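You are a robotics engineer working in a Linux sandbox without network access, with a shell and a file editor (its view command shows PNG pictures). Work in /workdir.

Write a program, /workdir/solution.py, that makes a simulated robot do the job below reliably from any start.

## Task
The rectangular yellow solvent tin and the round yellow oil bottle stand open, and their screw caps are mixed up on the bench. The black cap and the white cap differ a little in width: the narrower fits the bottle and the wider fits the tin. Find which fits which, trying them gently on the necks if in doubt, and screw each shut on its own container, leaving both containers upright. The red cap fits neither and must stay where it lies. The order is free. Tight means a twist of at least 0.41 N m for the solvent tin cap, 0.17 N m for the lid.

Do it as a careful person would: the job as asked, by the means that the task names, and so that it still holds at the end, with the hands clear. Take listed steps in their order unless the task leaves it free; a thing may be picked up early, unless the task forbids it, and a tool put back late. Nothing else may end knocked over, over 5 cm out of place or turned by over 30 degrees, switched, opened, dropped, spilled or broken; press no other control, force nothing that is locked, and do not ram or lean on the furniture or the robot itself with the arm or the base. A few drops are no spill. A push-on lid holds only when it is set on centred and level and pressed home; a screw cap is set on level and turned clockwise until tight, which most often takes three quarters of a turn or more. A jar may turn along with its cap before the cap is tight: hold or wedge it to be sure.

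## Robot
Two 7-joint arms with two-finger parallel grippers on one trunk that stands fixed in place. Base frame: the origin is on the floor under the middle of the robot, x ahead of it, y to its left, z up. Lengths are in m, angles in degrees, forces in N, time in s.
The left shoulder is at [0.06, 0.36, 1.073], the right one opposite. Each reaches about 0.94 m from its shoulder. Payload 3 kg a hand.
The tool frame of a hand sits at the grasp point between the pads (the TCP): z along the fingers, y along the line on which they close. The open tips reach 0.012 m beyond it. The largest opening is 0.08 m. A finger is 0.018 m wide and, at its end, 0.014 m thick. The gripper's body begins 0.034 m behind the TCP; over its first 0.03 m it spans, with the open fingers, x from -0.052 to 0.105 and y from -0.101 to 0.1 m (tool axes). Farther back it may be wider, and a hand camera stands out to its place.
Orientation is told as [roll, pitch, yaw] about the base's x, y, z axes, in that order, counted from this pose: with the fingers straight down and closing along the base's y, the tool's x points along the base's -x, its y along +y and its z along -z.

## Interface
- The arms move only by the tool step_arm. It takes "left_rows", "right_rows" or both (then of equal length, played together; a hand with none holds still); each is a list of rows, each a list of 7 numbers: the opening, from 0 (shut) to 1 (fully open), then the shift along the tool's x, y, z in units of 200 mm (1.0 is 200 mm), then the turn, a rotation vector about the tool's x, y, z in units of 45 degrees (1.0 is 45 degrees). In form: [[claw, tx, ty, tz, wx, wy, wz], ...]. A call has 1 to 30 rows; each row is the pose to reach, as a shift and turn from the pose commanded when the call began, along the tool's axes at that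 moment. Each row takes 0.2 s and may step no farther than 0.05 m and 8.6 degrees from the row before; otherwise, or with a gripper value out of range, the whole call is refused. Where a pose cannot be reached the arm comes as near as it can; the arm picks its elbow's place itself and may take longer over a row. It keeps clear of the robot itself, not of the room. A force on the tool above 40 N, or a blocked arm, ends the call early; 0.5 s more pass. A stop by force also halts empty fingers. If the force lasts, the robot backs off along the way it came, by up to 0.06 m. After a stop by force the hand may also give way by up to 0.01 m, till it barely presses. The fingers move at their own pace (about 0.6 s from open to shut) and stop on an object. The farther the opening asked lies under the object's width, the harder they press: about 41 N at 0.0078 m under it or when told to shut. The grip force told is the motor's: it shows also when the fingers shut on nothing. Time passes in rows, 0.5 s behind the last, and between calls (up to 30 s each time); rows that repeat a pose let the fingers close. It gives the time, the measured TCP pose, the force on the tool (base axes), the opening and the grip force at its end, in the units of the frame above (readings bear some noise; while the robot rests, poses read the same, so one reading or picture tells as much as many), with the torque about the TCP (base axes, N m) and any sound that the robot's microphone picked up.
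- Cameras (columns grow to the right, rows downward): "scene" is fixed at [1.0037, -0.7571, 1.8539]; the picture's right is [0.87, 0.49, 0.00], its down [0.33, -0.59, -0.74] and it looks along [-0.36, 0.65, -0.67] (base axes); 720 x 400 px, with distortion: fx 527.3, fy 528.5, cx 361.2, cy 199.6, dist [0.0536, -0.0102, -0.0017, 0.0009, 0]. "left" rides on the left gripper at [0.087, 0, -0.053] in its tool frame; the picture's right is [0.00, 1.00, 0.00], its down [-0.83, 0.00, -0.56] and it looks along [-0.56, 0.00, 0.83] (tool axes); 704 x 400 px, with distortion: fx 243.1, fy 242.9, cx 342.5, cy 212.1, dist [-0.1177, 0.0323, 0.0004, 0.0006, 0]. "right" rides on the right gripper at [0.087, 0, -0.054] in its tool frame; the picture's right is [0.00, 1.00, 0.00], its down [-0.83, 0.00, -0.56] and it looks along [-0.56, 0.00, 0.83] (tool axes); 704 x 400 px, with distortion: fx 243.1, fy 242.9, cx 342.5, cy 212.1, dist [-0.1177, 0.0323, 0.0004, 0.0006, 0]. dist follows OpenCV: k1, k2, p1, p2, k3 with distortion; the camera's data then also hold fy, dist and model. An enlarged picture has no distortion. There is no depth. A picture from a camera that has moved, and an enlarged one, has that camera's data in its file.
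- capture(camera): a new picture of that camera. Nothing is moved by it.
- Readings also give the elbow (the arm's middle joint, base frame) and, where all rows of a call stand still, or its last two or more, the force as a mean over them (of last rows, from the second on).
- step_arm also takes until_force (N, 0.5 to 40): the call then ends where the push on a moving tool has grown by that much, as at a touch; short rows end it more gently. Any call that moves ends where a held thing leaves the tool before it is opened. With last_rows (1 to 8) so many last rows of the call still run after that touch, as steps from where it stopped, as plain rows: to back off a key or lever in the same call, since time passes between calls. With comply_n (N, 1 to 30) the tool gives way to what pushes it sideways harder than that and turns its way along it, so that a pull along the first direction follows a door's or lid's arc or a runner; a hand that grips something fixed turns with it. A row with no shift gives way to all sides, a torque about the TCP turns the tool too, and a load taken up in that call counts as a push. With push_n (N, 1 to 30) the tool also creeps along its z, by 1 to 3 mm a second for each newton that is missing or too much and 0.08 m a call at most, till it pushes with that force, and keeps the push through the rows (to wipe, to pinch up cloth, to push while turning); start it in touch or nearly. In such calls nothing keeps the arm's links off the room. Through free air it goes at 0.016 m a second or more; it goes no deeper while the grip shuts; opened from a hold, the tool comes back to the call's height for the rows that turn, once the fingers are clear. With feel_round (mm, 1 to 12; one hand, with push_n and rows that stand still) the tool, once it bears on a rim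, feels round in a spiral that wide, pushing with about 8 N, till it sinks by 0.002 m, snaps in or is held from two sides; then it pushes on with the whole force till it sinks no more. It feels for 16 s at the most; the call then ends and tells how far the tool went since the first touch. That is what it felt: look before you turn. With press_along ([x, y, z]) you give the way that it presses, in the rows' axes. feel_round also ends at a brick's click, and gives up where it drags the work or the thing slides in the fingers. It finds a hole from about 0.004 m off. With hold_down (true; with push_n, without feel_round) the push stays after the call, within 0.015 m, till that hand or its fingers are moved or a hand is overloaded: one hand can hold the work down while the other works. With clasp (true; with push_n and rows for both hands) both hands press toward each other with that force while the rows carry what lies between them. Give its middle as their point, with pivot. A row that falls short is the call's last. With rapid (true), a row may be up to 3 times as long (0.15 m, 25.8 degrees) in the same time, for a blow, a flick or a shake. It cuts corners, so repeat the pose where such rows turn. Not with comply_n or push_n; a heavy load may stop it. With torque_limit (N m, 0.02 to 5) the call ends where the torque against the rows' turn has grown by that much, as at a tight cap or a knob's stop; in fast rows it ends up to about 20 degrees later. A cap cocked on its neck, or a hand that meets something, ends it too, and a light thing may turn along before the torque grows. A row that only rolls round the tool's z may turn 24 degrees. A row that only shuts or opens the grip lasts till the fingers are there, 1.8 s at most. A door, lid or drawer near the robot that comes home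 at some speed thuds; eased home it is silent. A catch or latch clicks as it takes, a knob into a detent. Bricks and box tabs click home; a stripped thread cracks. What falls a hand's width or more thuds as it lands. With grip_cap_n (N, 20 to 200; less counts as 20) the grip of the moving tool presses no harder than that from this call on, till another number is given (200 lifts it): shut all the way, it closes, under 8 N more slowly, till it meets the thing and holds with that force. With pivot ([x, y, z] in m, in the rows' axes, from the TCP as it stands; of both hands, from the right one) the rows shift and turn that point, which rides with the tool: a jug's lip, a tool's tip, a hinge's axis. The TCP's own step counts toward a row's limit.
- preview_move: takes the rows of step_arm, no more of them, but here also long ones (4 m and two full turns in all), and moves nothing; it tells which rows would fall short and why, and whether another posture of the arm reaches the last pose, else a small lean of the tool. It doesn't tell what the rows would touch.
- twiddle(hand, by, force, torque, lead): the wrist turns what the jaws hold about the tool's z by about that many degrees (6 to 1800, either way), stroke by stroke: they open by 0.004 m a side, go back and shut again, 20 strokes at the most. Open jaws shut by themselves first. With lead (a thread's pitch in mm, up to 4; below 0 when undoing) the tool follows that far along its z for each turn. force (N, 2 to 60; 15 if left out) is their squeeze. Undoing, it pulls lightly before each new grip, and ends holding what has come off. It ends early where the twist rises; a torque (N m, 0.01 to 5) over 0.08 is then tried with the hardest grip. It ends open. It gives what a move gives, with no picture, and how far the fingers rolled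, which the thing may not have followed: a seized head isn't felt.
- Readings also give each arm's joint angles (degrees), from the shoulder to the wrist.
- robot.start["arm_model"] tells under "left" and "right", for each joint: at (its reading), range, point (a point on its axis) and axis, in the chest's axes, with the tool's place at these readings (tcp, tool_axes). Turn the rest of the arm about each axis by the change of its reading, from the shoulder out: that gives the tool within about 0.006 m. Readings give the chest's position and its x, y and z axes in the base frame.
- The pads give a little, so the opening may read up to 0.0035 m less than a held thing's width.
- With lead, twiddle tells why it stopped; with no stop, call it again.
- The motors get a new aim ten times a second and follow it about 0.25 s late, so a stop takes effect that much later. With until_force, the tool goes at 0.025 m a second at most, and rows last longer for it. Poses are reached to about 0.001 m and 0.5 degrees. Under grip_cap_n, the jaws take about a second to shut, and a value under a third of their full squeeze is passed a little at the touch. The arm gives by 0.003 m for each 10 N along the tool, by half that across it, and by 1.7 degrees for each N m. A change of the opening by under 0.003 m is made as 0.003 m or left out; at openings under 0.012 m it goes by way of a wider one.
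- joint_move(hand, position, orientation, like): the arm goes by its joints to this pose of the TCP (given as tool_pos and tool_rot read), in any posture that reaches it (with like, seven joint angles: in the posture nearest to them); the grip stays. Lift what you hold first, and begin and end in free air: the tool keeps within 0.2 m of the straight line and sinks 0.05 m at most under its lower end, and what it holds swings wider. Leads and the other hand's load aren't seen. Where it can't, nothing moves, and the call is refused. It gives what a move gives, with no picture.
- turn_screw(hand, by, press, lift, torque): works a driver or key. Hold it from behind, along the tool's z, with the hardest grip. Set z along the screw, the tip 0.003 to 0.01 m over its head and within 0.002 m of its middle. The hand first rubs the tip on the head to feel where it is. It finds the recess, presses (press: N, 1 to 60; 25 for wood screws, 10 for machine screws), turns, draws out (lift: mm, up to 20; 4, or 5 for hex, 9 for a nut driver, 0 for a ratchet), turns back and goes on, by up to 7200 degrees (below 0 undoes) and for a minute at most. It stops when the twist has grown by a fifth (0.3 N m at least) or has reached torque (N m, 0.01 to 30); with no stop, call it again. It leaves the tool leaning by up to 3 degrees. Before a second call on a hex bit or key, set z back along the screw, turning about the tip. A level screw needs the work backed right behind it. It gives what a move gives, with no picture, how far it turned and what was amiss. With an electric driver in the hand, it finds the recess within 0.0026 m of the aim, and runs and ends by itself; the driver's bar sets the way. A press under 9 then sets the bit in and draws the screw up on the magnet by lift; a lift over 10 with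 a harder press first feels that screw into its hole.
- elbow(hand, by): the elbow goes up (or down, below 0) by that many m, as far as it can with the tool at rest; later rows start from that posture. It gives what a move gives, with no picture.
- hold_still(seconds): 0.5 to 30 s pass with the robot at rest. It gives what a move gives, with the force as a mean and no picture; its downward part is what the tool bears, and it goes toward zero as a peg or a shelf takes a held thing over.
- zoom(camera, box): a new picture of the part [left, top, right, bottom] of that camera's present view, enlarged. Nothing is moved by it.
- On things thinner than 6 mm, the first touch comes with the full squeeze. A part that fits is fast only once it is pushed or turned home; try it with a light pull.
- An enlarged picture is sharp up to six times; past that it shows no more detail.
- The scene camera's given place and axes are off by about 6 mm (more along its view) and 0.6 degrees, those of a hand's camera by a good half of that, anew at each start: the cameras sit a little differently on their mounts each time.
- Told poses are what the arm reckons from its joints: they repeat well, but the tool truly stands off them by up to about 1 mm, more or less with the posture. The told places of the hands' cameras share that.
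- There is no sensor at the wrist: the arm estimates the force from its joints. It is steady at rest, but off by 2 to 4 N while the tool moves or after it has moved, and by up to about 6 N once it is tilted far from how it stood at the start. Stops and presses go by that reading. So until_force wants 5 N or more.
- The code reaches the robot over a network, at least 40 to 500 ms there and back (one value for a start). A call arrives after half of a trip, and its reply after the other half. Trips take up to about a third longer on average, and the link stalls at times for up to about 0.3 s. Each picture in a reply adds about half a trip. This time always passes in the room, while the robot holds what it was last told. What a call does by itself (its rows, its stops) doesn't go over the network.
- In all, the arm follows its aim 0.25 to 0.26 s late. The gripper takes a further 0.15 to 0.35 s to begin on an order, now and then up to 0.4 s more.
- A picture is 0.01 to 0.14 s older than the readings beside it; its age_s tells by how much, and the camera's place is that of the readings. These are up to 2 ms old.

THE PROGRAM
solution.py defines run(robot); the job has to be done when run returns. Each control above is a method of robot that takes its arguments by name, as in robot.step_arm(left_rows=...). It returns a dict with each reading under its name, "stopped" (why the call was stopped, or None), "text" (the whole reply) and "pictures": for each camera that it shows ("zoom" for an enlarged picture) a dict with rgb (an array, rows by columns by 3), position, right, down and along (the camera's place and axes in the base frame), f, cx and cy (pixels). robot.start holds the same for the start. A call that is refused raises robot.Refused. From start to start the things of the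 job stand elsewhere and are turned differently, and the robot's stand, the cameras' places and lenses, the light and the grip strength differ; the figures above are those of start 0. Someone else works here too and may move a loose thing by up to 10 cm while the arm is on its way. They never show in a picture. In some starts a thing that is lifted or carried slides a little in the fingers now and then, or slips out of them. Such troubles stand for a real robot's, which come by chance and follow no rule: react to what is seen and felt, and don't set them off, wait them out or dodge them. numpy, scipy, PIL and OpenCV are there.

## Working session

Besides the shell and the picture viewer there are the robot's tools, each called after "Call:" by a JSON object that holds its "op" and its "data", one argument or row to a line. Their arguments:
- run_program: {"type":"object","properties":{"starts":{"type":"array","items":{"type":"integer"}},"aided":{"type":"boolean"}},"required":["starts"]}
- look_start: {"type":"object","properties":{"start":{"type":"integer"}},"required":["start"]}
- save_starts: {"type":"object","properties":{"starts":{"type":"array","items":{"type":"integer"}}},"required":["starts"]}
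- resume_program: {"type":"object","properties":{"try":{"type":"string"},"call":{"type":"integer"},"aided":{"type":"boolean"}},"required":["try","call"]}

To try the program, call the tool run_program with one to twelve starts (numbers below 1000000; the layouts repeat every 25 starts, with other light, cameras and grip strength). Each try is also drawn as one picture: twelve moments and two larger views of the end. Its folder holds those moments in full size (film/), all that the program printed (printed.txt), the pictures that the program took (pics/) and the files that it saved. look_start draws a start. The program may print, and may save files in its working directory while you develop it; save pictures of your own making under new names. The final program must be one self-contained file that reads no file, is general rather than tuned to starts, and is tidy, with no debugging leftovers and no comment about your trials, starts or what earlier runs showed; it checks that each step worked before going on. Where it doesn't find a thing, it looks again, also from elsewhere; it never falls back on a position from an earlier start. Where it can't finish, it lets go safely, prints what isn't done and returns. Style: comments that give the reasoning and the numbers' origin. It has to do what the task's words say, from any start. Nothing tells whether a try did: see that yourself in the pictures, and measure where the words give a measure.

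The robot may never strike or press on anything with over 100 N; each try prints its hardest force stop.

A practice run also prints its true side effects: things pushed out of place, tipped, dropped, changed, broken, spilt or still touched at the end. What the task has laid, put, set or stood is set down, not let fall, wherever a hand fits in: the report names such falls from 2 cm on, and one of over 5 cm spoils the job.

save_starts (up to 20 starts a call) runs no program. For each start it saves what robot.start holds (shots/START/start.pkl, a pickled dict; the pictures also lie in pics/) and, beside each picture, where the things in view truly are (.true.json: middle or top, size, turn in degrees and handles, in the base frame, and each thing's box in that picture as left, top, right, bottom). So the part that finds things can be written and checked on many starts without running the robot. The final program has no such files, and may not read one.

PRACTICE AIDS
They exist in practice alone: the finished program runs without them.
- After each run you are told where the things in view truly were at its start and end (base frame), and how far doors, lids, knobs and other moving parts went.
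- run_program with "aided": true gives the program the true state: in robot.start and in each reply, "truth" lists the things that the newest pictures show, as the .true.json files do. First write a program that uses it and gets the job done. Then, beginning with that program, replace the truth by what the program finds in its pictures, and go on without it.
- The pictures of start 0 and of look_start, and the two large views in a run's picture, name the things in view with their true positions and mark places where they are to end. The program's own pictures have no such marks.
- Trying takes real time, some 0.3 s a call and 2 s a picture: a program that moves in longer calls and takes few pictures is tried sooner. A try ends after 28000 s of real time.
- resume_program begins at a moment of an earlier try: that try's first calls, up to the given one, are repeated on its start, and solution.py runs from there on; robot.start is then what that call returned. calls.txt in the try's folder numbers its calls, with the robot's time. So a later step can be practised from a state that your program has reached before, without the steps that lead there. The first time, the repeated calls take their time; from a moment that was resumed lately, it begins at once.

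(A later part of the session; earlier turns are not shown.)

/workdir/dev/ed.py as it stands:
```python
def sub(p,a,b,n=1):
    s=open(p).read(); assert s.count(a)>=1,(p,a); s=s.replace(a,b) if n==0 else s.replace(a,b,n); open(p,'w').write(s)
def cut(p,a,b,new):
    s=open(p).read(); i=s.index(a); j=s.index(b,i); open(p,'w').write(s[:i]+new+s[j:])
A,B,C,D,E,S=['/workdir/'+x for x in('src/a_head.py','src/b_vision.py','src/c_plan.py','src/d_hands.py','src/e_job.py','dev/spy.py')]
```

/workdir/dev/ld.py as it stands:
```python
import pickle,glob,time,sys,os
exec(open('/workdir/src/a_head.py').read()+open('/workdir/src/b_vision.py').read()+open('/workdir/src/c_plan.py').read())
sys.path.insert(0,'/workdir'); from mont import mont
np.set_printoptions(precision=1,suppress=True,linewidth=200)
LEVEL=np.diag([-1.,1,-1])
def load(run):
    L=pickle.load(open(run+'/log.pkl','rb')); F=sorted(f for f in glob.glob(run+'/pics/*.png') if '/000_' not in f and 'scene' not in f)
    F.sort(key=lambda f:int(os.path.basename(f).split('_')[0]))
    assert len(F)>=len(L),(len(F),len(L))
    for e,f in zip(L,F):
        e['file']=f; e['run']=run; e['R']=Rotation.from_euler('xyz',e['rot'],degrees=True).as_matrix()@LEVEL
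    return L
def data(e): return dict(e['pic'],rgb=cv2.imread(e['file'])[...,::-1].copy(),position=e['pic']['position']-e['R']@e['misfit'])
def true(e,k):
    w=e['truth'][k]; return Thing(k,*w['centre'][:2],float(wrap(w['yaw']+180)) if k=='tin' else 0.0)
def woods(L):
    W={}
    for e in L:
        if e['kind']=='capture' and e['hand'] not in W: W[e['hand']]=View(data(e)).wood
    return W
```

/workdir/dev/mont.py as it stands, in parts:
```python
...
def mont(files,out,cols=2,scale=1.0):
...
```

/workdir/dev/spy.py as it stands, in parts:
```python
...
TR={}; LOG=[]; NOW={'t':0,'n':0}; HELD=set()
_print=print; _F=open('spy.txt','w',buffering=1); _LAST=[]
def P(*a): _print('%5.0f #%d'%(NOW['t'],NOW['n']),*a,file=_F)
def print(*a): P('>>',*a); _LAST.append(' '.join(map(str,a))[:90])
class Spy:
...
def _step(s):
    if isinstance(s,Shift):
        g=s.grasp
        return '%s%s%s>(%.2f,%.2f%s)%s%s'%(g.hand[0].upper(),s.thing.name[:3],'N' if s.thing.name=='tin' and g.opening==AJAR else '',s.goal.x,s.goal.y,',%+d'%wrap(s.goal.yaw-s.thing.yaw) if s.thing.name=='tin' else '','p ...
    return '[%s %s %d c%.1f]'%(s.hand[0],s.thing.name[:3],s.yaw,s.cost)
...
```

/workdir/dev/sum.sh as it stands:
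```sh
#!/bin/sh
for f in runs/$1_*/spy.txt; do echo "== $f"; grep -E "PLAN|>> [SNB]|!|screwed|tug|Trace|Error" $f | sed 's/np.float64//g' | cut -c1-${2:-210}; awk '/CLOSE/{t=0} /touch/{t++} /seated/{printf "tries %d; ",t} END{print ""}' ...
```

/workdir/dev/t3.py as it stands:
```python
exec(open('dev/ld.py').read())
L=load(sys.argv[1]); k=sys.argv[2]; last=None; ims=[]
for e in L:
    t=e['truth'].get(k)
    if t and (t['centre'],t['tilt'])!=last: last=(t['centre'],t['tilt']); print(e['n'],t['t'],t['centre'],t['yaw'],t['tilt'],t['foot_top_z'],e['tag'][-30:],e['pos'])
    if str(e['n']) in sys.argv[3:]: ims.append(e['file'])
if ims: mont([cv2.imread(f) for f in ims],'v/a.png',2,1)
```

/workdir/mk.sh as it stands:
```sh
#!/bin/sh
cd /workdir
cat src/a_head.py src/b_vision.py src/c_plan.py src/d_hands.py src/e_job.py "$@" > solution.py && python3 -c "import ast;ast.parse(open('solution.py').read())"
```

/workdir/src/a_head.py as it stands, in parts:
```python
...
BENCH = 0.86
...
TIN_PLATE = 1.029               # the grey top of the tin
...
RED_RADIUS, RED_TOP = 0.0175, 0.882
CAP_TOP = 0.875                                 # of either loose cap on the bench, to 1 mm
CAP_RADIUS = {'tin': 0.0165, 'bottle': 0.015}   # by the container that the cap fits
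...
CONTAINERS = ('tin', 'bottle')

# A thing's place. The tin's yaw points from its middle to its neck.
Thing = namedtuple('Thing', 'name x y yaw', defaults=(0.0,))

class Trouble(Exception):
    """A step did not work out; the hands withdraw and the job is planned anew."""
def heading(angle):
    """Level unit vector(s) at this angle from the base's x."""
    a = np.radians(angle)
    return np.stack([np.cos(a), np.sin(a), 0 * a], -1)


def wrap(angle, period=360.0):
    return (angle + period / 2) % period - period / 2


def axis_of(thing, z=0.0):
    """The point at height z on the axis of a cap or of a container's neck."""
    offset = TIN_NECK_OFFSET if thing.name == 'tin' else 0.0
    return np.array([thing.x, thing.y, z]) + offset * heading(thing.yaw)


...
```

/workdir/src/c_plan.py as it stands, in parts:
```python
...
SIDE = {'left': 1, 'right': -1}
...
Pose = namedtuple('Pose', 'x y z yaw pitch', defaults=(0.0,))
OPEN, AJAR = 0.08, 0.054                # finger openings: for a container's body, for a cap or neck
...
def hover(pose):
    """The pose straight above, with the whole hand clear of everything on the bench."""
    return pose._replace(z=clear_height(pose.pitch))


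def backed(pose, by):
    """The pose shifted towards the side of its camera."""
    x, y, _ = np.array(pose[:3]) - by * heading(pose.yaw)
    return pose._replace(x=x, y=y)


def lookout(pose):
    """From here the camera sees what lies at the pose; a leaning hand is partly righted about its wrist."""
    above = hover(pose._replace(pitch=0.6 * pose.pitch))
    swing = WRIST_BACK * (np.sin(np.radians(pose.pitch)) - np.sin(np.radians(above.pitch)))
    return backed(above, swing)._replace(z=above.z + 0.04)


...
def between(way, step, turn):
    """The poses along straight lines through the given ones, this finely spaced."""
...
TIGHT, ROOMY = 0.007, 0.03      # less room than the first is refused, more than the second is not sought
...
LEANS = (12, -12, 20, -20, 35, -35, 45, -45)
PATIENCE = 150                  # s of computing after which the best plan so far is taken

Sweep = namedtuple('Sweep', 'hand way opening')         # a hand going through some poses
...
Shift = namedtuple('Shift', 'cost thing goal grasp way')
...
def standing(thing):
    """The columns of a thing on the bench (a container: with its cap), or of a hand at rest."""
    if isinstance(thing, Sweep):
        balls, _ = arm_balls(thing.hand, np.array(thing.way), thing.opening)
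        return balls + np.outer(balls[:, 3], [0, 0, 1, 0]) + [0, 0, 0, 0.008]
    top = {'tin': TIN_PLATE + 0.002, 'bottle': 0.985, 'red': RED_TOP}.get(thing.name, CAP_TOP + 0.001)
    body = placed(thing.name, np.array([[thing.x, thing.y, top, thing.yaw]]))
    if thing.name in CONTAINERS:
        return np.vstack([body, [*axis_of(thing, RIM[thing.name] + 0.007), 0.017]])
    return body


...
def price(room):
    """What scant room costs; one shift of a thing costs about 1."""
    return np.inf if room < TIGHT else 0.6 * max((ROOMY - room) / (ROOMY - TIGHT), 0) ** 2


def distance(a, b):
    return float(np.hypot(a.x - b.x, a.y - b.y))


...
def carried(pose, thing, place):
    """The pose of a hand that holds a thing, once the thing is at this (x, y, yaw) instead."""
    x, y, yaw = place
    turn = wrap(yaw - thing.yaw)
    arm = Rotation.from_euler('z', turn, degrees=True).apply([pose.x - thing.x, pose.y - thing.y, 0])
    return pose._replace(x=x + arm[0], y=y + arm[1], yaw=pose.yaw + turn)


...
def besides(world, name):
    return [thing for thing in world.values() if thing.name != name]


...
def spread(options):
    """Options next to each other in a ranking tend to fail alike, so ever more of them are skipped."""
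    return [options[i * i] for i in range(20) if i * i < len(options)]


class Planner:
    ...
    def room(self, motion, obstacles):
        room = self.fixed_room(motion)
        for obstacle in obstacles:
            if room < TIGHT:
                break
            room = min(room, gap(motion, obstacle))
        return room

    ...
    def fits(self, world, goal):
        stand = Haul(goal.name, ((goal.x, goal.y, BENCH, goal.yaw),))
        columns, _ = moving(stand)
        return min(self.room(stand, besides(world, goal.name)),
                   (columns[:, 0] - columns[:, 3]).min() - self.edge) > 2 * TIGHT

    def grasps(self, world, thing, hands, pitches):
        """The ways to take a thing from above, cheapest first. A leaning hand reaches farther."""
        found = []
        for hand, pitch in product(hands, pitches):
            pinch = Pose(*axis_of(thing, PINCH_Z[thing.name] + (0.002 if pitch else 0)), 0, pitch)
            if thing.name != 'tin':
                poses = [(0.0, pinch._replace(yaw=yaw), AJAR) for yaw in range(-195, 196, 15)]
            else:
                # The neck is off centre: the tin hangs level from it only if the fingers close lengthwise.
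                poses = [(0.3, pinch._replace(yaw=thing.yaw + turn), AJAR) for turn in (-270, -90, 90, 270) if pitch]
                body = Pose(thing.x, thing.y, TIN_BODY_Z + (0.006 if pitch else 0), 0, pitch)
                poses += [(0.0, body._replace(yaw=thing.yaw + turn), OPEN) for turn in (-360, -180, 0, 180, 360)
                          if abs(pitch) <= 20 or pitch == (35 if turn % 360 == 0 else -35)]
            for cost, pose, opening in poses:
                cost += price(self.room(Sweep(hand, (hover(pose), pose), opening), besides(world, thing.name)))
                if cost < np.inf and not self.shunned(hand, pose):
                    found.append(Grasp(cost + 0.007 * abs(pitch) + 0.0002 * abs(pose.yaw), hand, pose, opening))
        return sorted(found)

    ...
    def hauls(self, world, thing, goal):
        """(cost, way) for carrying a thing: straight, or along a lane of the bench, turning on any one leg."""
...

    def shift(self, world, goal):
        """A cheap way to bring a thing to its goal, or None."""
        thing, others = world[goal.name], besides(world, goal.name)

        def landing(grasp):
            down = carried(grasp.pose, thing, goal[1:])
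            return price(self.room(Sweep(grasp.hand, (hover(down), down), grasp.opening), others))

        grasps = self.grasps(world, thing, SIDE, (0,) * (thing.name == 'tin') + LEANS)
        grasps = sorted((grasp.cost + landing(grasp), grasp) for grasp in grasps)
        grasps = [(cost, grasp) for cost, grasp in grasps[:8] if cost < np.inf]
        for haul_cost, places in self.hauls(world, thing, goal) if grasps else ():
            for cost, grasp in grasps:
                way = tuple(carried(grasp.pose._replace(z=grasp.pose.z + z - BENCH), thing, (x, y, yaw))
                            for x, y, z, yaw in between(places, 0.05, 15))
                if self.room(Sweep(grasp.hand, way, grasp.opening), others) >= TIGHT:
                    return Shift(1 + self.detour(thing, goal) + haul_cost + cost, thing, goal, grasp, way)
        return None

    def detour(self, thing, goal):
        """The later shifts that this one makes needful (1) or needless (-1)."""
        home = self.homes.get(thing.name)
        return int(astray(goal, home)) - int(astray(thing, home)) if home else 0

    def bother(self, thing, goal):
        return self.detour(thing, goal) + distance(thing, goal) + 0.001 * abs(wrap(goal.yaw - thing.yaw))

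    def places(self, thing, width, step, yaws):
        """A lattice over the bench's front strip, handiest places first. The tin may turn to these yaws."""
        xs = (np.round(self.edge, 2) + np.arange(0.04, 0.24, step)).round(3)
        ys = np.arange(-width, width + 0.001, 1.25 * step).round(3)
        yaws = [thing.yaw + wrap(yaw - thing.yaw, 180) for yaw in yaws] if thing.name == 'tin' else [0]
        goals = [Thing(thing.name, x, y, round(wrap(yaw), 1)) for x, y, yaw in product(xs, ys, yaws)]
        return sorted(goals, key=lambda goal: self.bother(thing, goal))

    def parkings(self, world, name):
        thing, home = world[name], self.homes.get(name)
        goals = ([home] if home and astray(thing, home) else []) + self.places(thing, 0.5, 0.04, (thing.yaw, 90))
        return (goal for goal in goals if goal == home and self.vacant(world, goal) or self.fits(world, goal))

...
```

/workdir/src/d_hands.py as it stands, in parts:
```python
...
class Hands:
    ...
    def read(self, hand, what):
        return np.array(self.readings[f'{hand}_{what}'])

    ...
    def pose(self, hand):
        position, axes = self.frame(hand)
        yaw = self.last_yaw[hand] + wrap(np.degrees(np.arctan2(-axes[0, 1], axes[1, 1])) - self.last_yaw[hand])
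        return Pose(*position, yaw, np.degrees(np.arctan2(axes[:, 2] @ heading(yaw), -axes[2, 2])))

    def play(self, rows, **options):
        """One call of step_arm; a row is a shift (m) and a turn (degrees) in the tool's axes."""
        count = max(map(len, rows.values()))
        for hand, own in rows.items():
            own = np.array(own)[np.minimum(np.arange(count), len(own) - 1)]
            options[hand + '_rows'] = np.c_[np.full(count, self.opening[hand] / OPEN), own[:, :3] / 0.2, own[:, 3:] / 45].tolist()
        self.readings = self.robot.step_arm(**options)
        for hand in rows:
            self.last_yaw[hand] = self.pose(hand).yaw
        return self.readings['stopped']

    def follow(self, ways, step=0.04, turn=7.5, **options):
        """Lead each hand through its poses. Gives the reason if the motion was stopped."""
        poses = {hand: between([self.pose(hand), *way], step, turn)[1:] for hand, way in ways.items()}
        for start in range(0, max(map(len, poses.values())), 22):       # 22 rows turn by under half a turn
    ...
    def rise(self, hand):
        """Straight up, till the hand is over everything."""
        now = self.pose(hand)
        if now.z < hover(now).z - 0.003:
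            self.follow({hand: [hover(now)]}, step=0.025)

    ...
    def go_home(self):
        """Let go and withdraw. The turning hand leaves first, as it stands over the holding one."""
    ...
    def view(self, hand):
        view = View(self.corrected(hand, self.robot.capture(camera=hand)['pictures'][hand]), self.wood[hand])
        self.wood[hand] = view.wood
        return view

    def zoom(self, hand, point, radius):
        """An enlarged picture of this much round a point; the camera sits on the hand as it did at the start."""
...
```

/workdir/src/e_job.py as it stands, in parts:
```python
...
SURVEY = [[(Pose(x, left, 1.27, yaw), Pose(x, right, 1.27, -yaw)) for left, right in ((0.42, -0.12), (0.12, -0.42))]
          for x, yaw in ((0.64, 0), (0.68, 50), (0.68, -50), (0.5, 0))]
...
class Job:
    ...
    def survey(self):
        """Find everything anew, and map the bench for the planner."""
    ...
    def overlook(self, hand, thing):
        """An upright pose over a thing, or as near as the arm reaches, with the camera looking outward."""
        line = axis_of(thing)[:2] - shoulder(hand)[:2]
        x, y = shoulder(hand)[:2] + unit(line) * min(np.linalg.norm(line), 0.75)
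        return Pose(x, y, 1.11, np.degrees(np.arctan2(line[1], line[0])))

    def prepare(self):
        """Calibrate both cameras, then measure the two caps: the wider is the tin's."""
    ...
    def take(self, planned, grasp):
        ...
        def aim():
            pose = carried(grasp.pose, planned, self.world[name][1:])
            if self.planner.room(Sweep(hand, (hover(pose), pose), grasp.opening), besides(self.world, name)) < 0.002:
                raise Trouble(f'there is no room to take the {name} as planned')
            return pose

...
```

Call:
{"op": "run_program", "data": {
  "starts": [5,24,14,20],
  "aided": true
}}

```text
start 5: the program ran to its end; ended at 51 s after 27 calls; force stops 0; side effects: none; picture: runs/030_start5/film.png
truly, at the start (base frame, m): yellow solvent tin middle [0.811, 0.15, 0.951], turned 64.0 degrees; lemon oil bottle middle [0.867, 0.023, 0.934], turned 53.0 degrees; solvent tin cap middle [0.75, -0.134, 0.867], turned -90.0 degrees
truly, at the end (base frame, m): yellow solvent tin middle [0.811, 0.15, 0.951], turned 64.0 degrees; lemon oil bottle middle [0.867, 0.023, 0.934], turned 53.0 degrees; small glass jar middle [0.76, -0.45, 0.895], turned -90.0 degrees
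['the black cap is 29.6 mm wide and goes on the bottle, the white cap is 32.4 mm wide and go']

start 24: the program ran to its end; ended at 55 s after 27 calls; force stops 0; side effects: none; picture: runs/030_start24/film.png
truly, at the start (base frame, m): yellow solvent tin middle [0.777, 0.326, 0.951], turned 42.0 degrees; lemon oil bottle middle [0.812, 0.111, 0.934], turned 32.0 degrees; solvent tin cap middle [0.75, 0.032, 0.867], turned -90.0 degrees
truly, at the end (base frame, m): yellow solvent tin middle [0.777, 0.326, 0.951], turned 42.0 degrees; lemon oil bottle middle [0.812, 0.111, 0.934], turned 32.0 degrees; lid middle [0.75, 0.452, 0.868], turned -90.0 degrees; small glass jar middle [0.76, -0.35, 0.895], turned -90.0 degrees
['the black cap is 29.6 mm wide and goes on the bottle, the white cap is 32.4 mm wide and go']

start 14: the program ran to its end; ended at 61 s after 27 calls; force stops 0; side effects: none; picture: runs/030_start14/film.png
truly, at the start (base frame, m): yellow solvent tin middle [0.78, 0.219, 0.951], turned -49.0 degrees; lemon oil bottle middle [0.818, 0.036, 0.934], turned 96.0 degrees; lid middle [0.7, 0.395, 0.868], turned -90.0 degrees; lid middle [0.67, 0.175, 0.871], turned -90.0 degrees
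truly, at the end (base frame, m): yellow solvent tin middle [0.78, 0.219, 0.951], turned -49.0 degrees; lemon oil bottle middle [0.818, 0.036, 0.934], turned 96.0 degrees; small glass jar middle [0.71, -0.4, 0.895], turned -90.0 degrees; lid middle [0.7, 0.395, 0.868], turned -90.0 degrees; spare pickup middle [0.736, -0.499, 0.868], turned -98.0 degrees
['the black cap is 29.6 mm wide and goes on the bottle, the white cap is 32.4 mm wide and go']

start 20: the program ran to its end; ended at 64 s after 33 calls; force stops 0; side effects: none; picture: runs/030_start20/film.png
truly, at the start (base frame, m): yellow solvent tin middle [0.637, 0.327, 0.951], turned 107.0 degrees; lemon oil bottle middle [0.786, 0.058, 0.934], turned 9.0 degrees; lid middle [0.7, 0.43, 0.868], turned -90.0 degrees; solvent tin cap middle [0.7, 0.01, 0.867], turned -90.0 degrees; lid middle [0.67, 0.21, 0.871], turned -90.0 degrees
truly, at the end (base frame, m): yellow solvent tin middle [0.637, 0.327, 0.951], turned 107.0 degrees; lemon oil bottle middle [0.786, 0.058, 0.934], turned 9.0 degrees; lid middle [0.7, 0.43, 0.868], turned -90.0 degrees; small glass jar middle [0.71, -0.35, 0.895], turned -90.0 degrees; spare pickup middle [0.736, -0.449, 0.868], turned -98.0 degrees; lid middle [0.67, 0.21, 0.871], turned -90.0 degrees
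['the black cap is 29.5 mm wide and goes on the bottle, the white cap is 32.5 mm wide and go']
```

```bash
cd /workdir; for f in runs/030_*/spy.txt; do echo == $f; cut -c1-150 $f; done
```

```text
== runs/030_start14/spy.txt
   11 #7 survey tin:3.3,-0.7,-1° bot:-3.1,-2.0 whi:-0.3,0.6 bla:0.8,-5.4 red:-1.2,-6.3
   16 #9    sight l tin ('-1.4,-0.8,-1°', 'r11.22')
   20 #11    sight l tin ('0.5,-1.5,-1°', 'r11.22')
   25 #13    sight l tin ('1.1,0.8,-1°', 'r11.27')
   25 #13   calib left tin [-3.6 -1.2  3.6] -0.3,-0.1,-1°
   33 #16    sight r bottle ('-3.3,-0.8', 'r10.25')
   37 #18    sight r bottle ('-6.5,-3.6', 'r10.17')
   42 #20    sight r bottle ('-3.7,-5.7', 'r10.25')
   42 #20   calib right bottle [-1.4  1.3  6.8] 0.3,-1.4
   50 #23    sight r white ('-0.4,-0.6', 'r16.21')
   58 #26    sight l black ('0.2,-0.0', 'r14.78')
   61 #27 >> the black cap is 29.6 mm wide and goes on the bottle, the white cap is 32.4 mm wide and goes on the tin
== runs/030_start20/spy.txt
   20 #13 survey tin:5.5,-3.3,0° bot:0.4,6.0 whi:-1.7,3.7 bla:5.0,-1.9 red:3.8,-3.8
   23 #15    sight l tin ('-4.0,-1.8,0°', 'r11.35')
   28 #17    sight l tin ('2.2,-3.0,0°', 'r11.30')
   32 #19    sight l tin ('4.0,2.8,0°', 'r11.35')
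   32 #19   calib left tin [-4.5 -3.7  2.5] -0.1,0.7,0°
   39 #22    sight r bottle ('1.5,4.3', 'r10.95')
   43 #24    sight r bottle ('-1.9,1.6', 'r10.94')
   46 #26    sight r bottle ('0.4,-2.1', 'r10.94')
   46 #26   calib right bottle [ 4.5  1.9 -3.8] -0.9,0.1
   55 #29    sight l white ('1.0,0.1', 'r16.25')
   60 #32    sight l black ('1.0,0.5', 'r14.76')
   64 #33 >> the black cap is 29.5 mm wide and goes on the bottle, the white cap is 32.5 mm wide and goes on the tin
== runs/030_start24/spy.txt
   10 #7 survey tin:4.3,-1.0,3° bot:-5.1,-4.4 whi:-2.2,-4.8 bla:-1.7,-3.7 red:-3.7,-3.3
   14 #9    sight l tin ('-2.6,0.9,3°', 'r12.07')
   18 #11    sight l tin ('-0.7,-0.2,3°', 'r12.02')
   22 #13    sight l tin ('0.1,1.9,3°', 'r12.02')
   22 #13   calib left tin [ 2.8 -1.3 -4.7] -1.0,1.3,3°
   29 #16    sight r bottle ('-7.3,-0.3', 'r10.38')
   33 #18    sight r bottle ('-5.2,-4.5', 'r10.39')
   37 #20    sight r bottle ('-1.0,-2.7', 'r10.48')
   37 #20   calib right bottle [ 0.6 -2.   3.7] -1.4,0.2
   45 #23    sight l white ('0.0,-1.1', 'r16.21')
   51 #26    sight l black ('1.0,-0.6', 'r14.82')
   55 #27 >> the black cap is 29.6 mm wide and goes on the bottle, the white cap is 32.4 mm wide and goes on the tin
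== runs/030_start5/spy.txt
   10 #7 survey tin:5.9,1.9,1° bot:-0.7,-0.8 whi:0.0,-2.7 bla:-0.9,-1.6 red:-3.0,-2.5
   13 #9    sight l tin ('0.4,-2.8,1°', 'r12.64')
   17 #11    sight l tin ('4.2,-2.2,1°', 'r12.62')
   20 #13    sight l tin ('3.5,1.3,1°', 'r12.59')
   20 #13   calib left tin [  4.9  -0.7 -10. ] -0.1,0.2,1°
   27 #16    sight r tin ('-1.0,-2.9,1°', 'r11.24')
   31 #18    sight r tin ('-5.0,-1.5,1°', 'r11.12')
   34 #20    sight r tin ('-7.5,-5.6,1°', 'r11.01')
   34 #20   calib right tin [-4.3  3.4  4.9] 0.3,-1.6,1°
   42 #23    sight r white ('-0.1,-0.7', 'r16.22')
   48 #26    sight l black ('0.4,-0.2', 'r14.79')
   51 #27 >> the black cap is 29.6 mm wide and goes on the bottle, the white cap is 32.4 mm wide and goes on the tin
```

```bash
cd /workdir; for f in runs/0[12]*/spy.txt; do grep -H -E "held thing left|slipped|!MOVED (white|black)" $f | grep -v "Starting over: the .* hand was stopped" | sed 's/runs\///; s/\/spy.txt//; s/stopped in row//; s/; the commanded.*//' | cut -c1-135; done | head -60
```

```text
021_start4:  397 #193 !STOP  1 (left hand): the held thing left the tool
021_start7:  603 #326 !STOP  20 (left hand): the held thing left the tool
021_start7:  643 #348 !STOP  4 (left hand): the held thing left the tool
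021_start9:  415 #252 !STOP  7 (right hand): the held thing left the tool
021_start9:  418 #256 >> Starting over: the cap has slipped out
021_start9:  911 #639 !STOP  5 (right hand): the held thing left the tool
```

```bash
cd /workdir; grep -l -r "held thing left" runs/*/printed.txt runs/*/spy.txt 2>/dev/null; ls runs | tr '\n' ' '; echo; sed -n '/#245/,/#300/p' runs/021_start9/spy.txt | cut -c1-170 | head -30; grep -n -B3 -A6 "#639" runs/021_start9/spy.txt | cut -c1-170
```

```text
runs/013_start7/printed.txt
runs/014_start4/printed.txt
runs/014_start7/printed.txt
runs/019_start1/printed.txt
runs/020_start1/printed.txt
runs/021_start4/spy.txt
runs/021_start7/spy.txt
runs/021_start9/spy.txt
003_start0 004_start12 005_start12 006_start5 007_start12 008_start12 008_start7 009_start12 009_start7 010_start100 010_start101 010_start102 010_start103 010_start104 010_start105 010_start106 010_start108 010_start109 010_start110 010_start111 010_start113 011_start12 012_start12 013_start12 013_start7 014_start0 014_start1 014_start2 014_start3 014_start4 014_start6 014_start7 014_start8 015_start6 016_start4 017_start0 017_start1 017_start2 017_start3 017_start6 017_start8 018_start1 019_start1 020_start1 021_start1 021_start10 021_start4 021_start5 021_start7 021_start9 022_start4 023_start4 024_start4 025_start4 026_start4 027_start4 028_start4 029_start4 030_start14 030_start20 030_start24 030_start5 
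142-  884 #618    touch +13.5 [ 0.5 -1.5  0.9]
143-  892 #626    touch +13.5 [ 1.4 -0.4  1. ]
144-  900 #634    touch +13.3 [ 0.1 -0.9  0.9]
145:  911 #639 !STOP stopped in row 5 (right hand): the held thing left the tool; the commanded pose is now the measured one
146:  911 #639 !TEXT heard: thud
147:  911 #639 >> Starting over: the right hand was stopped: stopped in row 5 (right hand): the held thing left the tool; the commanded pose is now the measured one
148-  936 #653 survey tin:0.4,-0.2,0° bot:1.0,1.0 whi:-0.2,-0.0 red:-1.1,-0.3
149-  936 #653 PLAN 0s 0 [r tin -74 c0.0] RtinN>(0.78,-0.05,-2)p20 Lbot>(0.63,-0.03)p20
150-  936 #653 CLOSE [r tin -74 c0.0]
151-  944 #656    look tin 0.3,2.5,0° 0.92
152-  944 #657    sight r tin ('0.2,0.3,0°', 'r11.59')
153-  950 #660    sight r tin ('0.5,1.0,0°', 'r11.54')
```

```bash
cd /workdir; python3 dev/t3.py runs/021_start9 white | cut -c1-170
```

```text
2 2.0 [0.7, -0.129, 0.867] -90.0 0 [0.86, 0.874] /survey [0.6391, 0.4203, 1.2699]
153 243.2 [0.71, -0.201, 0.867] -90.0 0 [0.86, 0.874] /survey [0.6395, 0.4195, 1.2708]
255 418.5 [0.639, -0.281, 0.867] 6.0 180 [0.86, 0.874] seat:right:tin/sight:right:tin [0.7314, -0.0218, 1.0976]
383 654.7 [0.722, -0.098, 1.089] -143.0 179 [1.082, 1.096] seat:right:tin/sight:right:tin [0.7221, -0.0984, 1.0969]
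648 928.8 [0.624, -0.29, 0.867] -124.0 0 [0.86, 0.874] /survey [0.6394, 0.4191, 1.2694]
682 996.2 [0.724, -0.099, 1.09] 31.0 0 [1.083, 1.097] seat:right:tin/sight:right:tin [0.7245, -0.0989, 1.0977]
739 1077.7 [0.724, -0.098, 1.041] 121.0 0 [1.034, 1.048] /survey [0.6394, 0.4187, 1.271]
759 1112.1 [0.772, -0.027, 1.041] 117.0 0 [1.034, 1.048] /survey [0.6401, 0.4206, 1.27]
```

```bash
cd /workdir; cp -r src dev/src_ctx5a; python3 - <<'EOF'
exec(open('dev/ed.py').read())
sub(A,"""# A thing's place. The tin's yaw points from its middle to its neck.
Thing = namedtuple('Thing', 'name x y yaw', defaults=(0.0,))""","""# A thing's place. The tin's yaw points from its middle to its neck. A cap that has fallen may
# lie on its side (tilt 90), with its closed end towards its yaw, or upside down (tilt 180).
Thing = namedtuple('Thing', 'name x y yaw tilt', defaults=(0.0, 0))""")
sub(C,"""PATIENCE = 150 ""","""# Pitches at which a tumbled cap is taken and let go; beyond -52 and 28 the hand would touch the bench.
# A cap on its side falls flat once it is tipped by 32 degrees, an upturned one needs 72.
TIPS = {90: ((20, -45), (-45, 20), (12, -48), (-30, 28)), 180: ((28, -52), (-52, 28))}
PATIENCE = 150 """)
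sub(C,"""    top = {'tin': TIN_PLATE + 0.002, 'bottle': 0.985, 'red': RED_TOP}.get(thing.name, CAP_TOP + 0.001)
""","""    cap = BENCH + 2 * CAP_RADIUS['tin'] if thing.tilt == 90 else CAP_TOP + 0.001
    top = {'tin': TIN_PLATE + 0.002, 'bottle': 0.985, 'red': RED_TOP}.get(thing.name, cap)
""")
sub(C,"""    \"\"\"The pose of a hand that holds a thing, once the thing is at this (x, y, yaw) instead.\"\"\"
    x, y, yaw = place
    turn = wrap(yaw - thing.yaw)""","""    \"\"\"The pose of a hand that holds a thing, once the thing is at this place instead.\"\"\"
    turn = wrap(place.yaw - thing.yaw)""")
sub(C,"pose._replace(x=x + arm[0], y=y + arm[1], yaw=pose.yaw + turn)","pose._replace(x=place.x + arm[0], y=place.y + arm[1], yaw=pose.yaw + turn)")
sub(C,"""            if thing.name != 'tin':
                poses = [(0.0""","""            if thing.tilt == 90:    # across its width, nearer to the end that is to come out on top
                x, y, _ = axis_of(thing) + 0.006 * heading(thing.yaw)
                turns = (-180, 180) if pitch > 0 else (-360, 0, 360)
                poses = [(0.0, Pose(x, y, pinch.z + 0.001, thing.yaw + turn, pitch), AJAR) for turn in turns]
            elif thing.name != 'tin':
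                poses = [(0.0""")
cut(C,"    def shift(self, world, goal):","    def detour(self",'''    def shift(self, world, goal):
        """A cheap way to bring a thing to its goal, or None. A tumbled cap is tipped over there."""
        thing, others = world[goal.name], besides(world, goal.name)
        pitches = dict(TIPS[thing.tilt] if thing.tilt else ((p, p) for p in (0,) * (thing.name == 'tin') + LEANS))

        def landing(grasp):
            down = carried(grasp.pose, thing, goal)._replace(pitch=pitches[grasp.pose.pitch])
            return price(self.room(Sweep(grasp.hand, (hover(down), down), grasp.opening), others))

        grasps = sorted((grasp.cost + landing(grasp), grasp) for grasp in self.grasps(world, thing, SIDE, pitches))
        grasps = [(cost, grasp) for cost, grasp in grasps[:8] if cost < np.inf]
        for haul_cost, places in self.hauls(world, thing, goal) if grasps else ():
            for cost, grasp in grasps:
                way = [carried(grasp.pose._replace(z=grasp.pose.z + z - BENCH), thing, Thing(thing.name, x, y, yaw))
                       for x, y, z, yaw in between(places, 0.05, 15)]
                way = (*way, way[-1]._replace(pitch=pitches[grasp.pose.pitch]))
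                if self.room(Sweep(grasp.hand, way, grasp.opening), others) >= TIGHT:
                    return Shift(1 + self.detour(thing, goal) + haul_cost + cost, thing, goal, grasp, way)
        return None

    def righting(self, world, cap, spare=1):
        """Shifts that tip a tumbled cap over once, with a container moved aside first if need be; or None."""
        if self.grasps(world, cap, SIDE, dict(TIPS[cap.tilt])):
            places = chain([cap] * self.fits(world, cap), spread(list(self.parkings(world, cap.name))))
            shifts = (self.shift(world, place._replace(yaw=cap.yaw + turn, tilt=cap.tilt - 90))
                      for place in places for turn in (0, 60, -60, 120, -120)[:5 if cap.tilt == 90 else 1])
            shifts = list(islice(filter(None, shifts), 4))
            if shifts:
                return [min(shifts, key=lambda shift: shift.cost)]
        for name in sorted(CONTAINERS * spare, key=lambda name: distance(world[name], cap)):
            for goal in spread(list(self.parkings(world, name))):
                steps = self.righting({**world, name: goal}, cap, 0)
                shift = steps and self.shift(world, goal)
                if shift:
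                    return [shift] + steps
        return None

''')
sub(E,"carried(grasp.pose, planned, self.world[name][1:])","carried(grasp.pose, planned, self.world[name])")
EOF
grep -n "\[1:\]\|carried(" src/*.py | grep -v "between\|way\[1:\]\|steps\[1:\]"; python3 - <<'EOF'
import os; os.chdir('/workdir')
exec(open('dev/ld.py').read())
L=load('runs/021_start9'); Z=[e for e in L if e['kind']=='zoom' and (e['tag'].endswith('white') or e['tag'].endswith('seat:right:tin') or e['tag'].endswith('black'))]
for e in Z: print(e['n'],e['tag'][-40:],e['truth']['white']['tilt'])
mont([cv2.imread(e['file']) for e in Z[:12]],'v/a.png',3,0.6)
EOF
```

```text
src/c_plan.py:85:        poses.append(np.linspace(a, b, n + 1)[1:])
src/c_plan.py:211:def carried(pose, thing, place):
src/c_plan.py:365:            down = carried(grasp.pose, thing, goal)._replace(pitch=pitches[grasp.pose.pitch])
src/c_plan.py:372:                way = [carried(grasp.pose._replace(z=grasp.pose.z + z - BENCH), thing, Thing(thing.name, x, y, yaw))
src/d_hands.py:133:        angles = np.linspace(0, angle, int(np.ceil(abs(angle) / 5)) + 1)[1:]
src/e_job.py:195:            pose = carried(grasp.pose, planned, self.world[name])
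23 /sight:right:white 0
26 /sight:left:black 0
55 se/take/look:left:black/sight:left:black 0
58 /close/take/sight:left:black 0
140 /take/look:right:white/sight:right:white 0
244 /take/look:right:white/sight:right:white 0
247 /close/take/sight:right:white 0
256 /close/seat:right:tin 180
369 /take/look:right:white/sight:right:white 180
372 /close/take/sight:right:white 180
384 /close/seat:right:tin 179
672 /take/look:right:white/sight:right:white 0
675 /close/take/sight:right:white 0
683 /close/seat:right:tin 0
```

View /workdir/v/a.png

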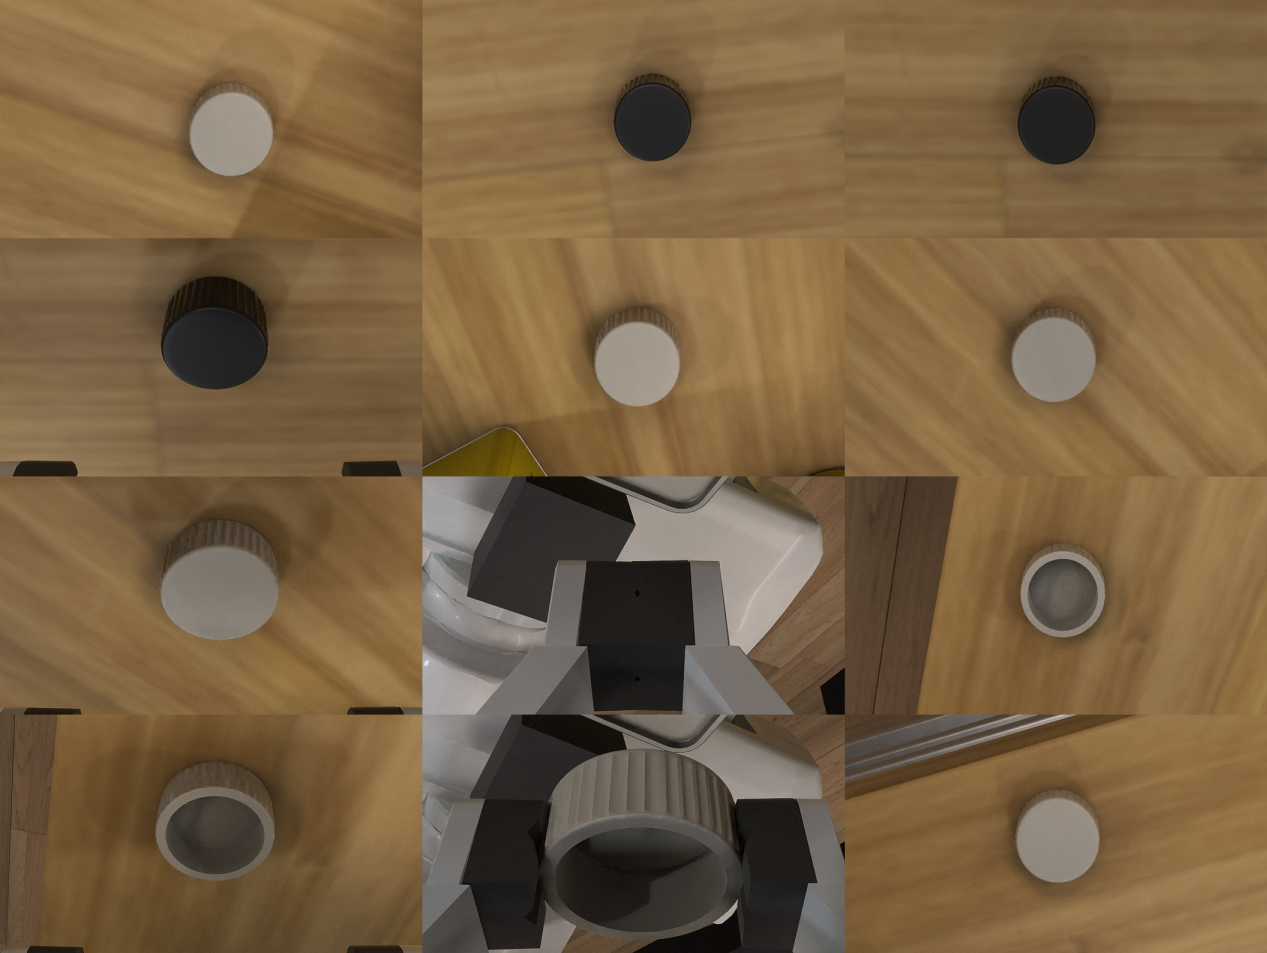

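```bash
cd /workdir; cat > dev/r3.py <<'EOF'

def run(robot):
    job=Job(Spy(robot)); H=job.hands
    try:
        job.survey(); job.prepare(); job.survey()
        for colour in ('white','black'):
            for k,(pretend,real) in enumerate(((180,90),(90,180),(180,90),(90,0))):
                cap=job.world[colour]._replace(tilt=pretend); job.world[colour]=cap
                t0=time.process_time(); steps=job.planner.righting(job.world,cap,0)
                P('RIGHT',time.process_time()-t0,steps and (_step(steps[0]),steps[0].grasp,steps[0].way[-1]))
                if not steps: break
                st=steps[0]; job.look=lambda h,n,p:H.rise(h)
                job.shift(st)
                end=st.way[-1]; yaw=float(wrap(end.yaw+(0 if end.pitch>st.grasp.pose.pitch else 180)))
                NOW['tag']='survey'
                for left,right in SURVEY[0]:
                    H.follow({'left':[left],'right':[right]}); [H.view(h) for h in SIDE]
                H.go_home()
                t=TR[colour]; P('TIPPED',colour,real,'got',t['tilt'],t['yaw'],t['centre'],'goal',st.goal,'axis',yaw)
                cap=job.world[colour]=Thing(colour,*t['centre'][:2],yaw,90)
                if abs(t['tilt']-real)>10: break
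                TR[colour]['closed']=yaw+(180 if k==0 else 0)
                hand='left' if cap.y>0 else 'right'; pose=job.overlook(hand,cap)
                for turn in (0,70,-70) if k<3 else ():
                    for back in (0.0,0.12):
                        H.follow({hand:[backed(lookout(pose._replace(yaw=pose.yaw+turn)),back)]})
                        NOW['tag']='inspect:%s:%d:%d'%(colour,real,wrap(yaw+(180 if k==0 else 0)))
                        H.zoom(hand,axis_of(cap,CAP_TOP),0.035)
                NOW['tag']=None
                H.go_home()
    except Exception: P(traceback.format_exc())
    _print(_LAST)
    pickle.dump(LOG,open('log.pkl','wb'))
EOF
./mk.sh dev/spy.py dev/r3.py
```

```text
(no output)
```

Call:
{"op": "run_program", "data": {
  "starts": [9,27],
  "aided": true
}}

```text
start 9: the program ran to its end; ended at 227 s after 114 calls; force stops 0; side effects: none; picture: runs/031_start9/film.png
truly, at the start (base frame, m): yellow solvent tin middle [0.777, -0.056, 0.951], turned -78.0 degrees; lemon oil bottle middle [0.633, -0.026, 0.934], turned -62.0 degrees; small glass jar middle [0.71, -0.4, 0.895], turned -90.0 degrees; solvent tin cap middle [0.7, -0.129, 0.867], turned -90.0 degrees; lid middle [0.67, 0.071, 0.871], turned -90.0 degrees
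truly, at the end (base frame, m): yellow solvent tin middle [0.777, -0.056, 0.951], turned -78.0 degrees; lemon oil bottle middle [0.633, -0.026, 0.934], turned -62.0 degrees; lid middle [0.71, 0.315, 0.868], turned 92.0 degrees; lid middle [0.67, 0.071, 0.871], turned -90.0 degrees; brown canvas cloth middle [0.948, 0.223, 0.866], its own corners [[0.916, 0.305, 0.866], [0.9, 0.155, 0.866], [0.978, 0.143, 0.866], [0.992, 0.291, 0.866]], 100% lying open; control knob middle [0.918, 0.56, 0.877], turned -90.0 degrees; control knob middle [0.946, 0.546, 0.877], turned -50.0 degrees; steel parts tray middle [0.96, 0.545, 0.877], turned 0.0 degrees; control knob middle [0.974, 0.532, 0.877], turned -10.0 degrees; small glass jar middle [0.71, -0.4, 0.895], turned -90.0 degrees; guitar body middle [1.083, 0.141, 0.893], turned -90.0 degrees; spare pickup middle [0.735, -0.5, 0.868], turned -98.0 degrees; solvent tin cap middle [0.7, -0.129, 0.867], turned -90.0 degrees
['the black cap is 29.5 mm wide and goes on the bottle, the white cap is 32.4 mm wide and go']

start 27: the program ran to its end; ended at 196 s after 101 calls; force stops 0; side effects: solvent tin/cap tipped; picture: runs/031_start27/film.png
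truly, at the start (base frame, m): yellow solvent tin middle [0.71, 0.245, 0.951], turned -123.0 degrees; lemon oil bottle middle [0.814, -0.085, 0.934], turned -81.0 degrees; lid middle [0.7, 0.371, 0.868], turned -90.0 degrees; lid middle [0.67, 0.151, 0.871], turned -90.0 degrees; solvent tin cap middle [0.7, -0.049, 0.867], turned -90.0 degrees
truly, at the end (base frame, m): yellow solvent tin middle [0.71, 0.245, 0.951], turned -123.0 degrees; lemon oil bottle middle [0.814, -0.085, 0.934], turned -81.0 degrees; small glass jar middle [0.71, -0.4, 0.895], turned -90.0 degrees; lid middle [0.7, 0.371, 0.868], turned -90.0 degrees; spare pickup middle [0.735, -0.5, 0.868], turned -98.0 degrees
['the black cap is 29.5 mm wide and goes on the bottle, the white cap is 32.3 mm wide and go']
```

```bash
cd /workdir; for f in runs/031_*/spy.txt; do echo == $f; sed -n '/wide and/,$p' $f | grep -v "MOVED\|SHIFT" | sed 's/np.float64//g; s/\(\.[0-9][0-9][0-9]\)[0-9]*/\1/g' | cut -c1-250; done
```

```text
== runs/031_start27/spy.txt
   50 #27 >> the black cap is 29.5 mm wide and goes on the bottle, the white cap is 32.3 mm wide and goes on the tin
   62 #34 survey tin:-0.1,-0.1,-1° bot:0.7,-0.8 whi:1.0,0.7 bla:1.6,0.1 red:1.3,-1.0
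   62 #34 RIGHT 0.177 ('Rwhi>(0.67,-0.15)p28', Grasp(cost=0.208, hand='right', pose=Pose(x=(0.700), y=(-0.048), z=(0.877), yaw=-60, pitch=28), opening=0.054), Pose(x=(0.67), y=(-0.15), z=(0.892), yaw=(-60.0), pitch=-52))
   79 #39   took white 0.031 34.1
   91 #44    touch +7.2 [-0.5 -0.8  1.7]
  113 #56 TIPPED white 90 got 90 -151.0 [0.668, -0.142, 0.877] goal Thing(name='white', x=(0.67), y=(-0.15), yaw=0.0, tilt=90) axis 120.0
  133 #69 RIGHT 0.331 ('Rwhi>(0.63,-0.15)p12', Grasp(cost=0.148, hand='right', pose=Pose(x=(0.665), y=(-0.136), z=(0.878), yaw=-60.0, pitch=12), opening=0.054), Pose(x=(0.627), y=(-0.144), z=(0.893), yaw=(-60.0), pitch=-48))
  148 #73   took white 0.032 34.3
  158 #77    touch +6.0 [ 0.3 -3.3  3.6]
  178 #88 TIPPED white 180 got 180 160.0 [0.633, -0.151, 0.867] goal Thing(name='white', x=(0.63), y=(-0.15), yaw=120.0, tilt=0) axis 120.0
  196 #101 Traceback (most recent call last):
  File "solution.py", line 1496, in run
    t0=time.process_time(); steps=job.planner.righting(job.world,cap,0)
                                  ~~~~~~~~~~~~~~~~~~~~^^^^^^^^^^^^^^^^^
  File "solution.py", line 698, in righting
    places = chain([cap] * self.fits(world, cap), spread(list(self.parkings(world, cap.name))))
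                   ~~~~~~^~~~~~~~~~~~~~~~~~~~~~~
TypeError: can't multiply sequence by non-int of type 'numpy.bool'

== runs/031_start9/spy.txt
   55 #27 >> the black cap is 29.5 mm wide and goes on the bottle, the white cap is 32.4 mm wide and goes on the tin
   66 #34 survey tin:3.0,-1.5,1° bot:0.8,0.6 whi:0.5,-0.2 bla:1.0,-1.1 red:-1.2,-1.0
   66 #34 RIGHT 0.087 None
   66 #34 RIGHT 0.129 ('Lbla>(0.70,0.29)p28', Grasp(cost=0.214, hand='left', pose=Pose(x=(0.700), y=(0.289), z=(0.877), yaw=-90, pitch=28), opening=0.054), Pose(x=(0.700), y=(0.289), z=(0.892), yaw=(-90.0), pitch=-52))
   83 #38   took black 0.028 27.3
   94 #43    touch +5.5 [-3.3 -2.2  0.6]
  116 #56 TIPPED black 90 got 90 1.0 [0.701, 0.297, 0.875] goal Thing(name='black', x=(0.700), y=(0.289), yaw=0.0, tilt=90) axis 90.0
  135 #69 RIGHT 0.143 ('Lbla>(0.70,0.30)p12', Grasp(cost=0.102, hand='left', pose=Pose(x=(0.701), y=(0.303), z=(0.878), yaw=-90.0, pitch=12), opening=0.054), Pose(x=(0.701), y=(0.303), z=(0.893), yaw=(-90.0), pitch=-48))
  153 #77   took black 0.028 27.5
  162 #81    touch +7.7 [-2.9 -2.2  2.5]
  180 #92 TIPPED black 180 got 180 89.0 [0.702, 0.302, 0.868] goal Thing(name='black', x=0.701, y=0.297, yaw=90.0, tilt=0) axis 90.0
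  198 #105 RIGHT 0.099 ('Lbla>(0.70,0.30)p28', Grasp(cost=0.214, hand='left', pose=Pose(x=(0.702), y=(0.302), z=(0.877), yaw=-90, pitch=28), opening=0.054), Pose(x=(0.702), y=(0.302), z=(0.892), yaw=(-90.0), pitch=-52))
  214 #109   took black 0.028 27.0
  220 #111 !STOP stopped in row 21 (left hand): the held thing left the tool; the commanded pose is now the measured one
  225 #113    touch +18.6 [ 1.  -2.6  3.3]
  227 #114 Traceback (most recent call last):
  File "solution.py", line 1500, in run
    job.shift(st)
    ~~~~~~~~~^^^^
  File "solution.py", line 1448, in g
    t0=time.process_time(); r=f(s,*a,**k); NOW['cpu']=time.process_time()-t0
                              ~^^^^^^^^^^
  File "solution.py", line 1244, in shift
    hands.go(hand, *way[1:], step=0.012, turn=4)       # slowly enough not to slop
    ~~~~~~~~^^^^^^^^^^^^^^^^^^^^^^^^^^^^^^^^^^^^
  File "solution.py", line 892, in go
    raise Trouble(f'the {hand} hand was stopped: {stopped}')
<run_path>.Trouble: the left hand was stopped: stopped in row 21 (left hand): the held thing left the tool; the commanded pose is now the measured one
```

```bash
cd /workdir; python3 - <<'EOF'
exec(open('dev/ed.py').read())
sub(C,"""                turns = (-180, 180) if pitch > 0 else (-360, 0, 360)
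                poses = [(0.0, Pose(x, y, pinch.z + 0.001, thing.yaw + turn, pitch), AJAR) for turn in turns]
""","""                poses = [(0.0, Pose(x, y, pinch.z + 0.001, thing.yaw + turn, pitch), AJAR) for turn in HALF_TURNS]
""")
sub(C,"for turn in (-360, -180, 0, 180, 360)","for turn in HALF_TURNS")
sub(C,"PATIENCE = 150 ","HALF_TURNS = (-360, -180, 0, 180, 360)\nPATIENCE = 150 ")
sub(C,"""        \"\"\"A cheap way to bring a thing to its goal, or None. A tumbled cap is tipped over there.\"\"\"""","""        \"\"\"A cheap way to bring a thing to its goal, and tip it if that has another tilt; or None.\"\"\"""")
sub(C,"""        pitches = dict(TIPS[thing.tilt] if thing.tilt else ((p, p) for p in (0,) * (thing.name == 'tin') + LEANS))
""","""        tips = goal.tilt != thing.tilt
        pitches = dict(TIPS[thing.tilt] if tips else ((p, p) for p in (0,) * (thing.name == 'tin') + LEANS))
""")
sub(C,"""        grasps = sorted((grasp.cost + landing(grasp), grasp) for grasp in self.grasps(world, thing, SIDE, pitches))
""","""        grasps = self.grasps(world, thing, SIDE, pitches)
        if tips and thing.tilt == 90:       # fingers that point at the open end lift the closed one
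            grasps = [grasp for grasp in grasps if grasp.pose.pitch * heading(grasp.pose.yaw - thing.yaw)[0] < 0]
        grasps = sorted((grasp.cost + landing(grasp), grasp) for grasp in grasps)
""")
cut(C,"    def righting(self","    def detour(self",'''    def righting(self, world, cap):
        """Shifts that tip a tumbled cap over once, with it or a container moved first if need be; or None."""
        def goals(world, thing):
            turns = (0, 60, -60, 120, -120) if thing.tilt == 90 else (0,)
            return [goal._replace(yaw=goal.yaw + turn) for goal in spread(list(self.parkings(world, thing.name)))
                    for turn in turns]

        def tip(world):
            now = world[cap.name]
            if not self.grasps(world, now, SIDE, dict(TIPS[cap.tilt])):
                return None
            shifts = (self.shift(world, goal._replace(tilt=cap.tilt - 90)) for goal in goals(world, now))
            return min(islice(filter(None, shifts), 4), key=lambda shift: shift.cost, default=None)

        last = tip(world)
        if last:
            return [last]
        for thing in sorted((world[name] for name in (cap.name, *CONTAINERS)), key=partial(distance, cap)):
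            for goal in goals(world, thing):
                first = self.shift(world, goal)
                last = first and tip({**world, goal.name: goal})
                if last:
                    return [first, last]
        return None

''')
sub(C,"""        return self.detour(thing, goal) + distance(thing, goal) + 0.001 * abs(wrap(goal.yaw - thing.yaw))
""","""        brink = 0 if thing.name in CONTAINERS else 4 * max(self.edge + 0.07 - goal.x, 0)     # a cap may roll off
        return self.detour(thing, goal) + distance(thing, goal) + 0.001 * abs(wrap(goal.yaw - thing.yaw)) + brink
""")
sub(C,"""        yaws = [thing.yaw + wrap(yaw - thing.yaw, 180) for yaw in yaws] if thing.name == 'tin' else [0]
        goals = [Thing(thing.name, x, y, round(wrap(yaw), 1)) for x, y, yaw in product(xs, ys, yaws)]
""","""        yaws = [thing.yaw + wrap(yaw - thing.yaw, 180) for yaw in yaws] if thing.name == 'tin' else [thing.yaw]
        goals = [thing._replace(x=x, y=y, yaw=round(wrap(yaw), 1)) for x, y, yaw in product(xs, ys, yaws)]
""")
sub(D,"""        for hand in rows:
            self.last_yaw[hand] = self.pose(hand).yaw
        return self.readings['stopped']
""","""        for hand in rows:
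            self.last_yaw[hand] = self.pose(hand).yaw
        if 'left the tool' in (self.readings['stopped'] or ''):
            self.play({hand: np.zeros((3, 6)) for hand in rows})    # till the empty fingers have shut
            raise Trouble('something has slipped out of the fingers')
        return self.readings['stopped']
""")
sub('dev/r3.py',"steps=job.planner.righting(job.world,cap,0)","steps=job.planner.righting(job.world,cap)")
sub('dev/r3.py',"""                st=steps[0]; job.look=lambda h,n,p:H.rise(h)
""","""                st=steps[-1]; job.look=lambda h,n,p:H.rise(h)
                if len(steps)>1: P('FIRST',_step(steps[0])); job.shift(steps[0])
""")
EOF
./mk.sh dev/spy.py dev/r3.py
```

```text
(no output)
```

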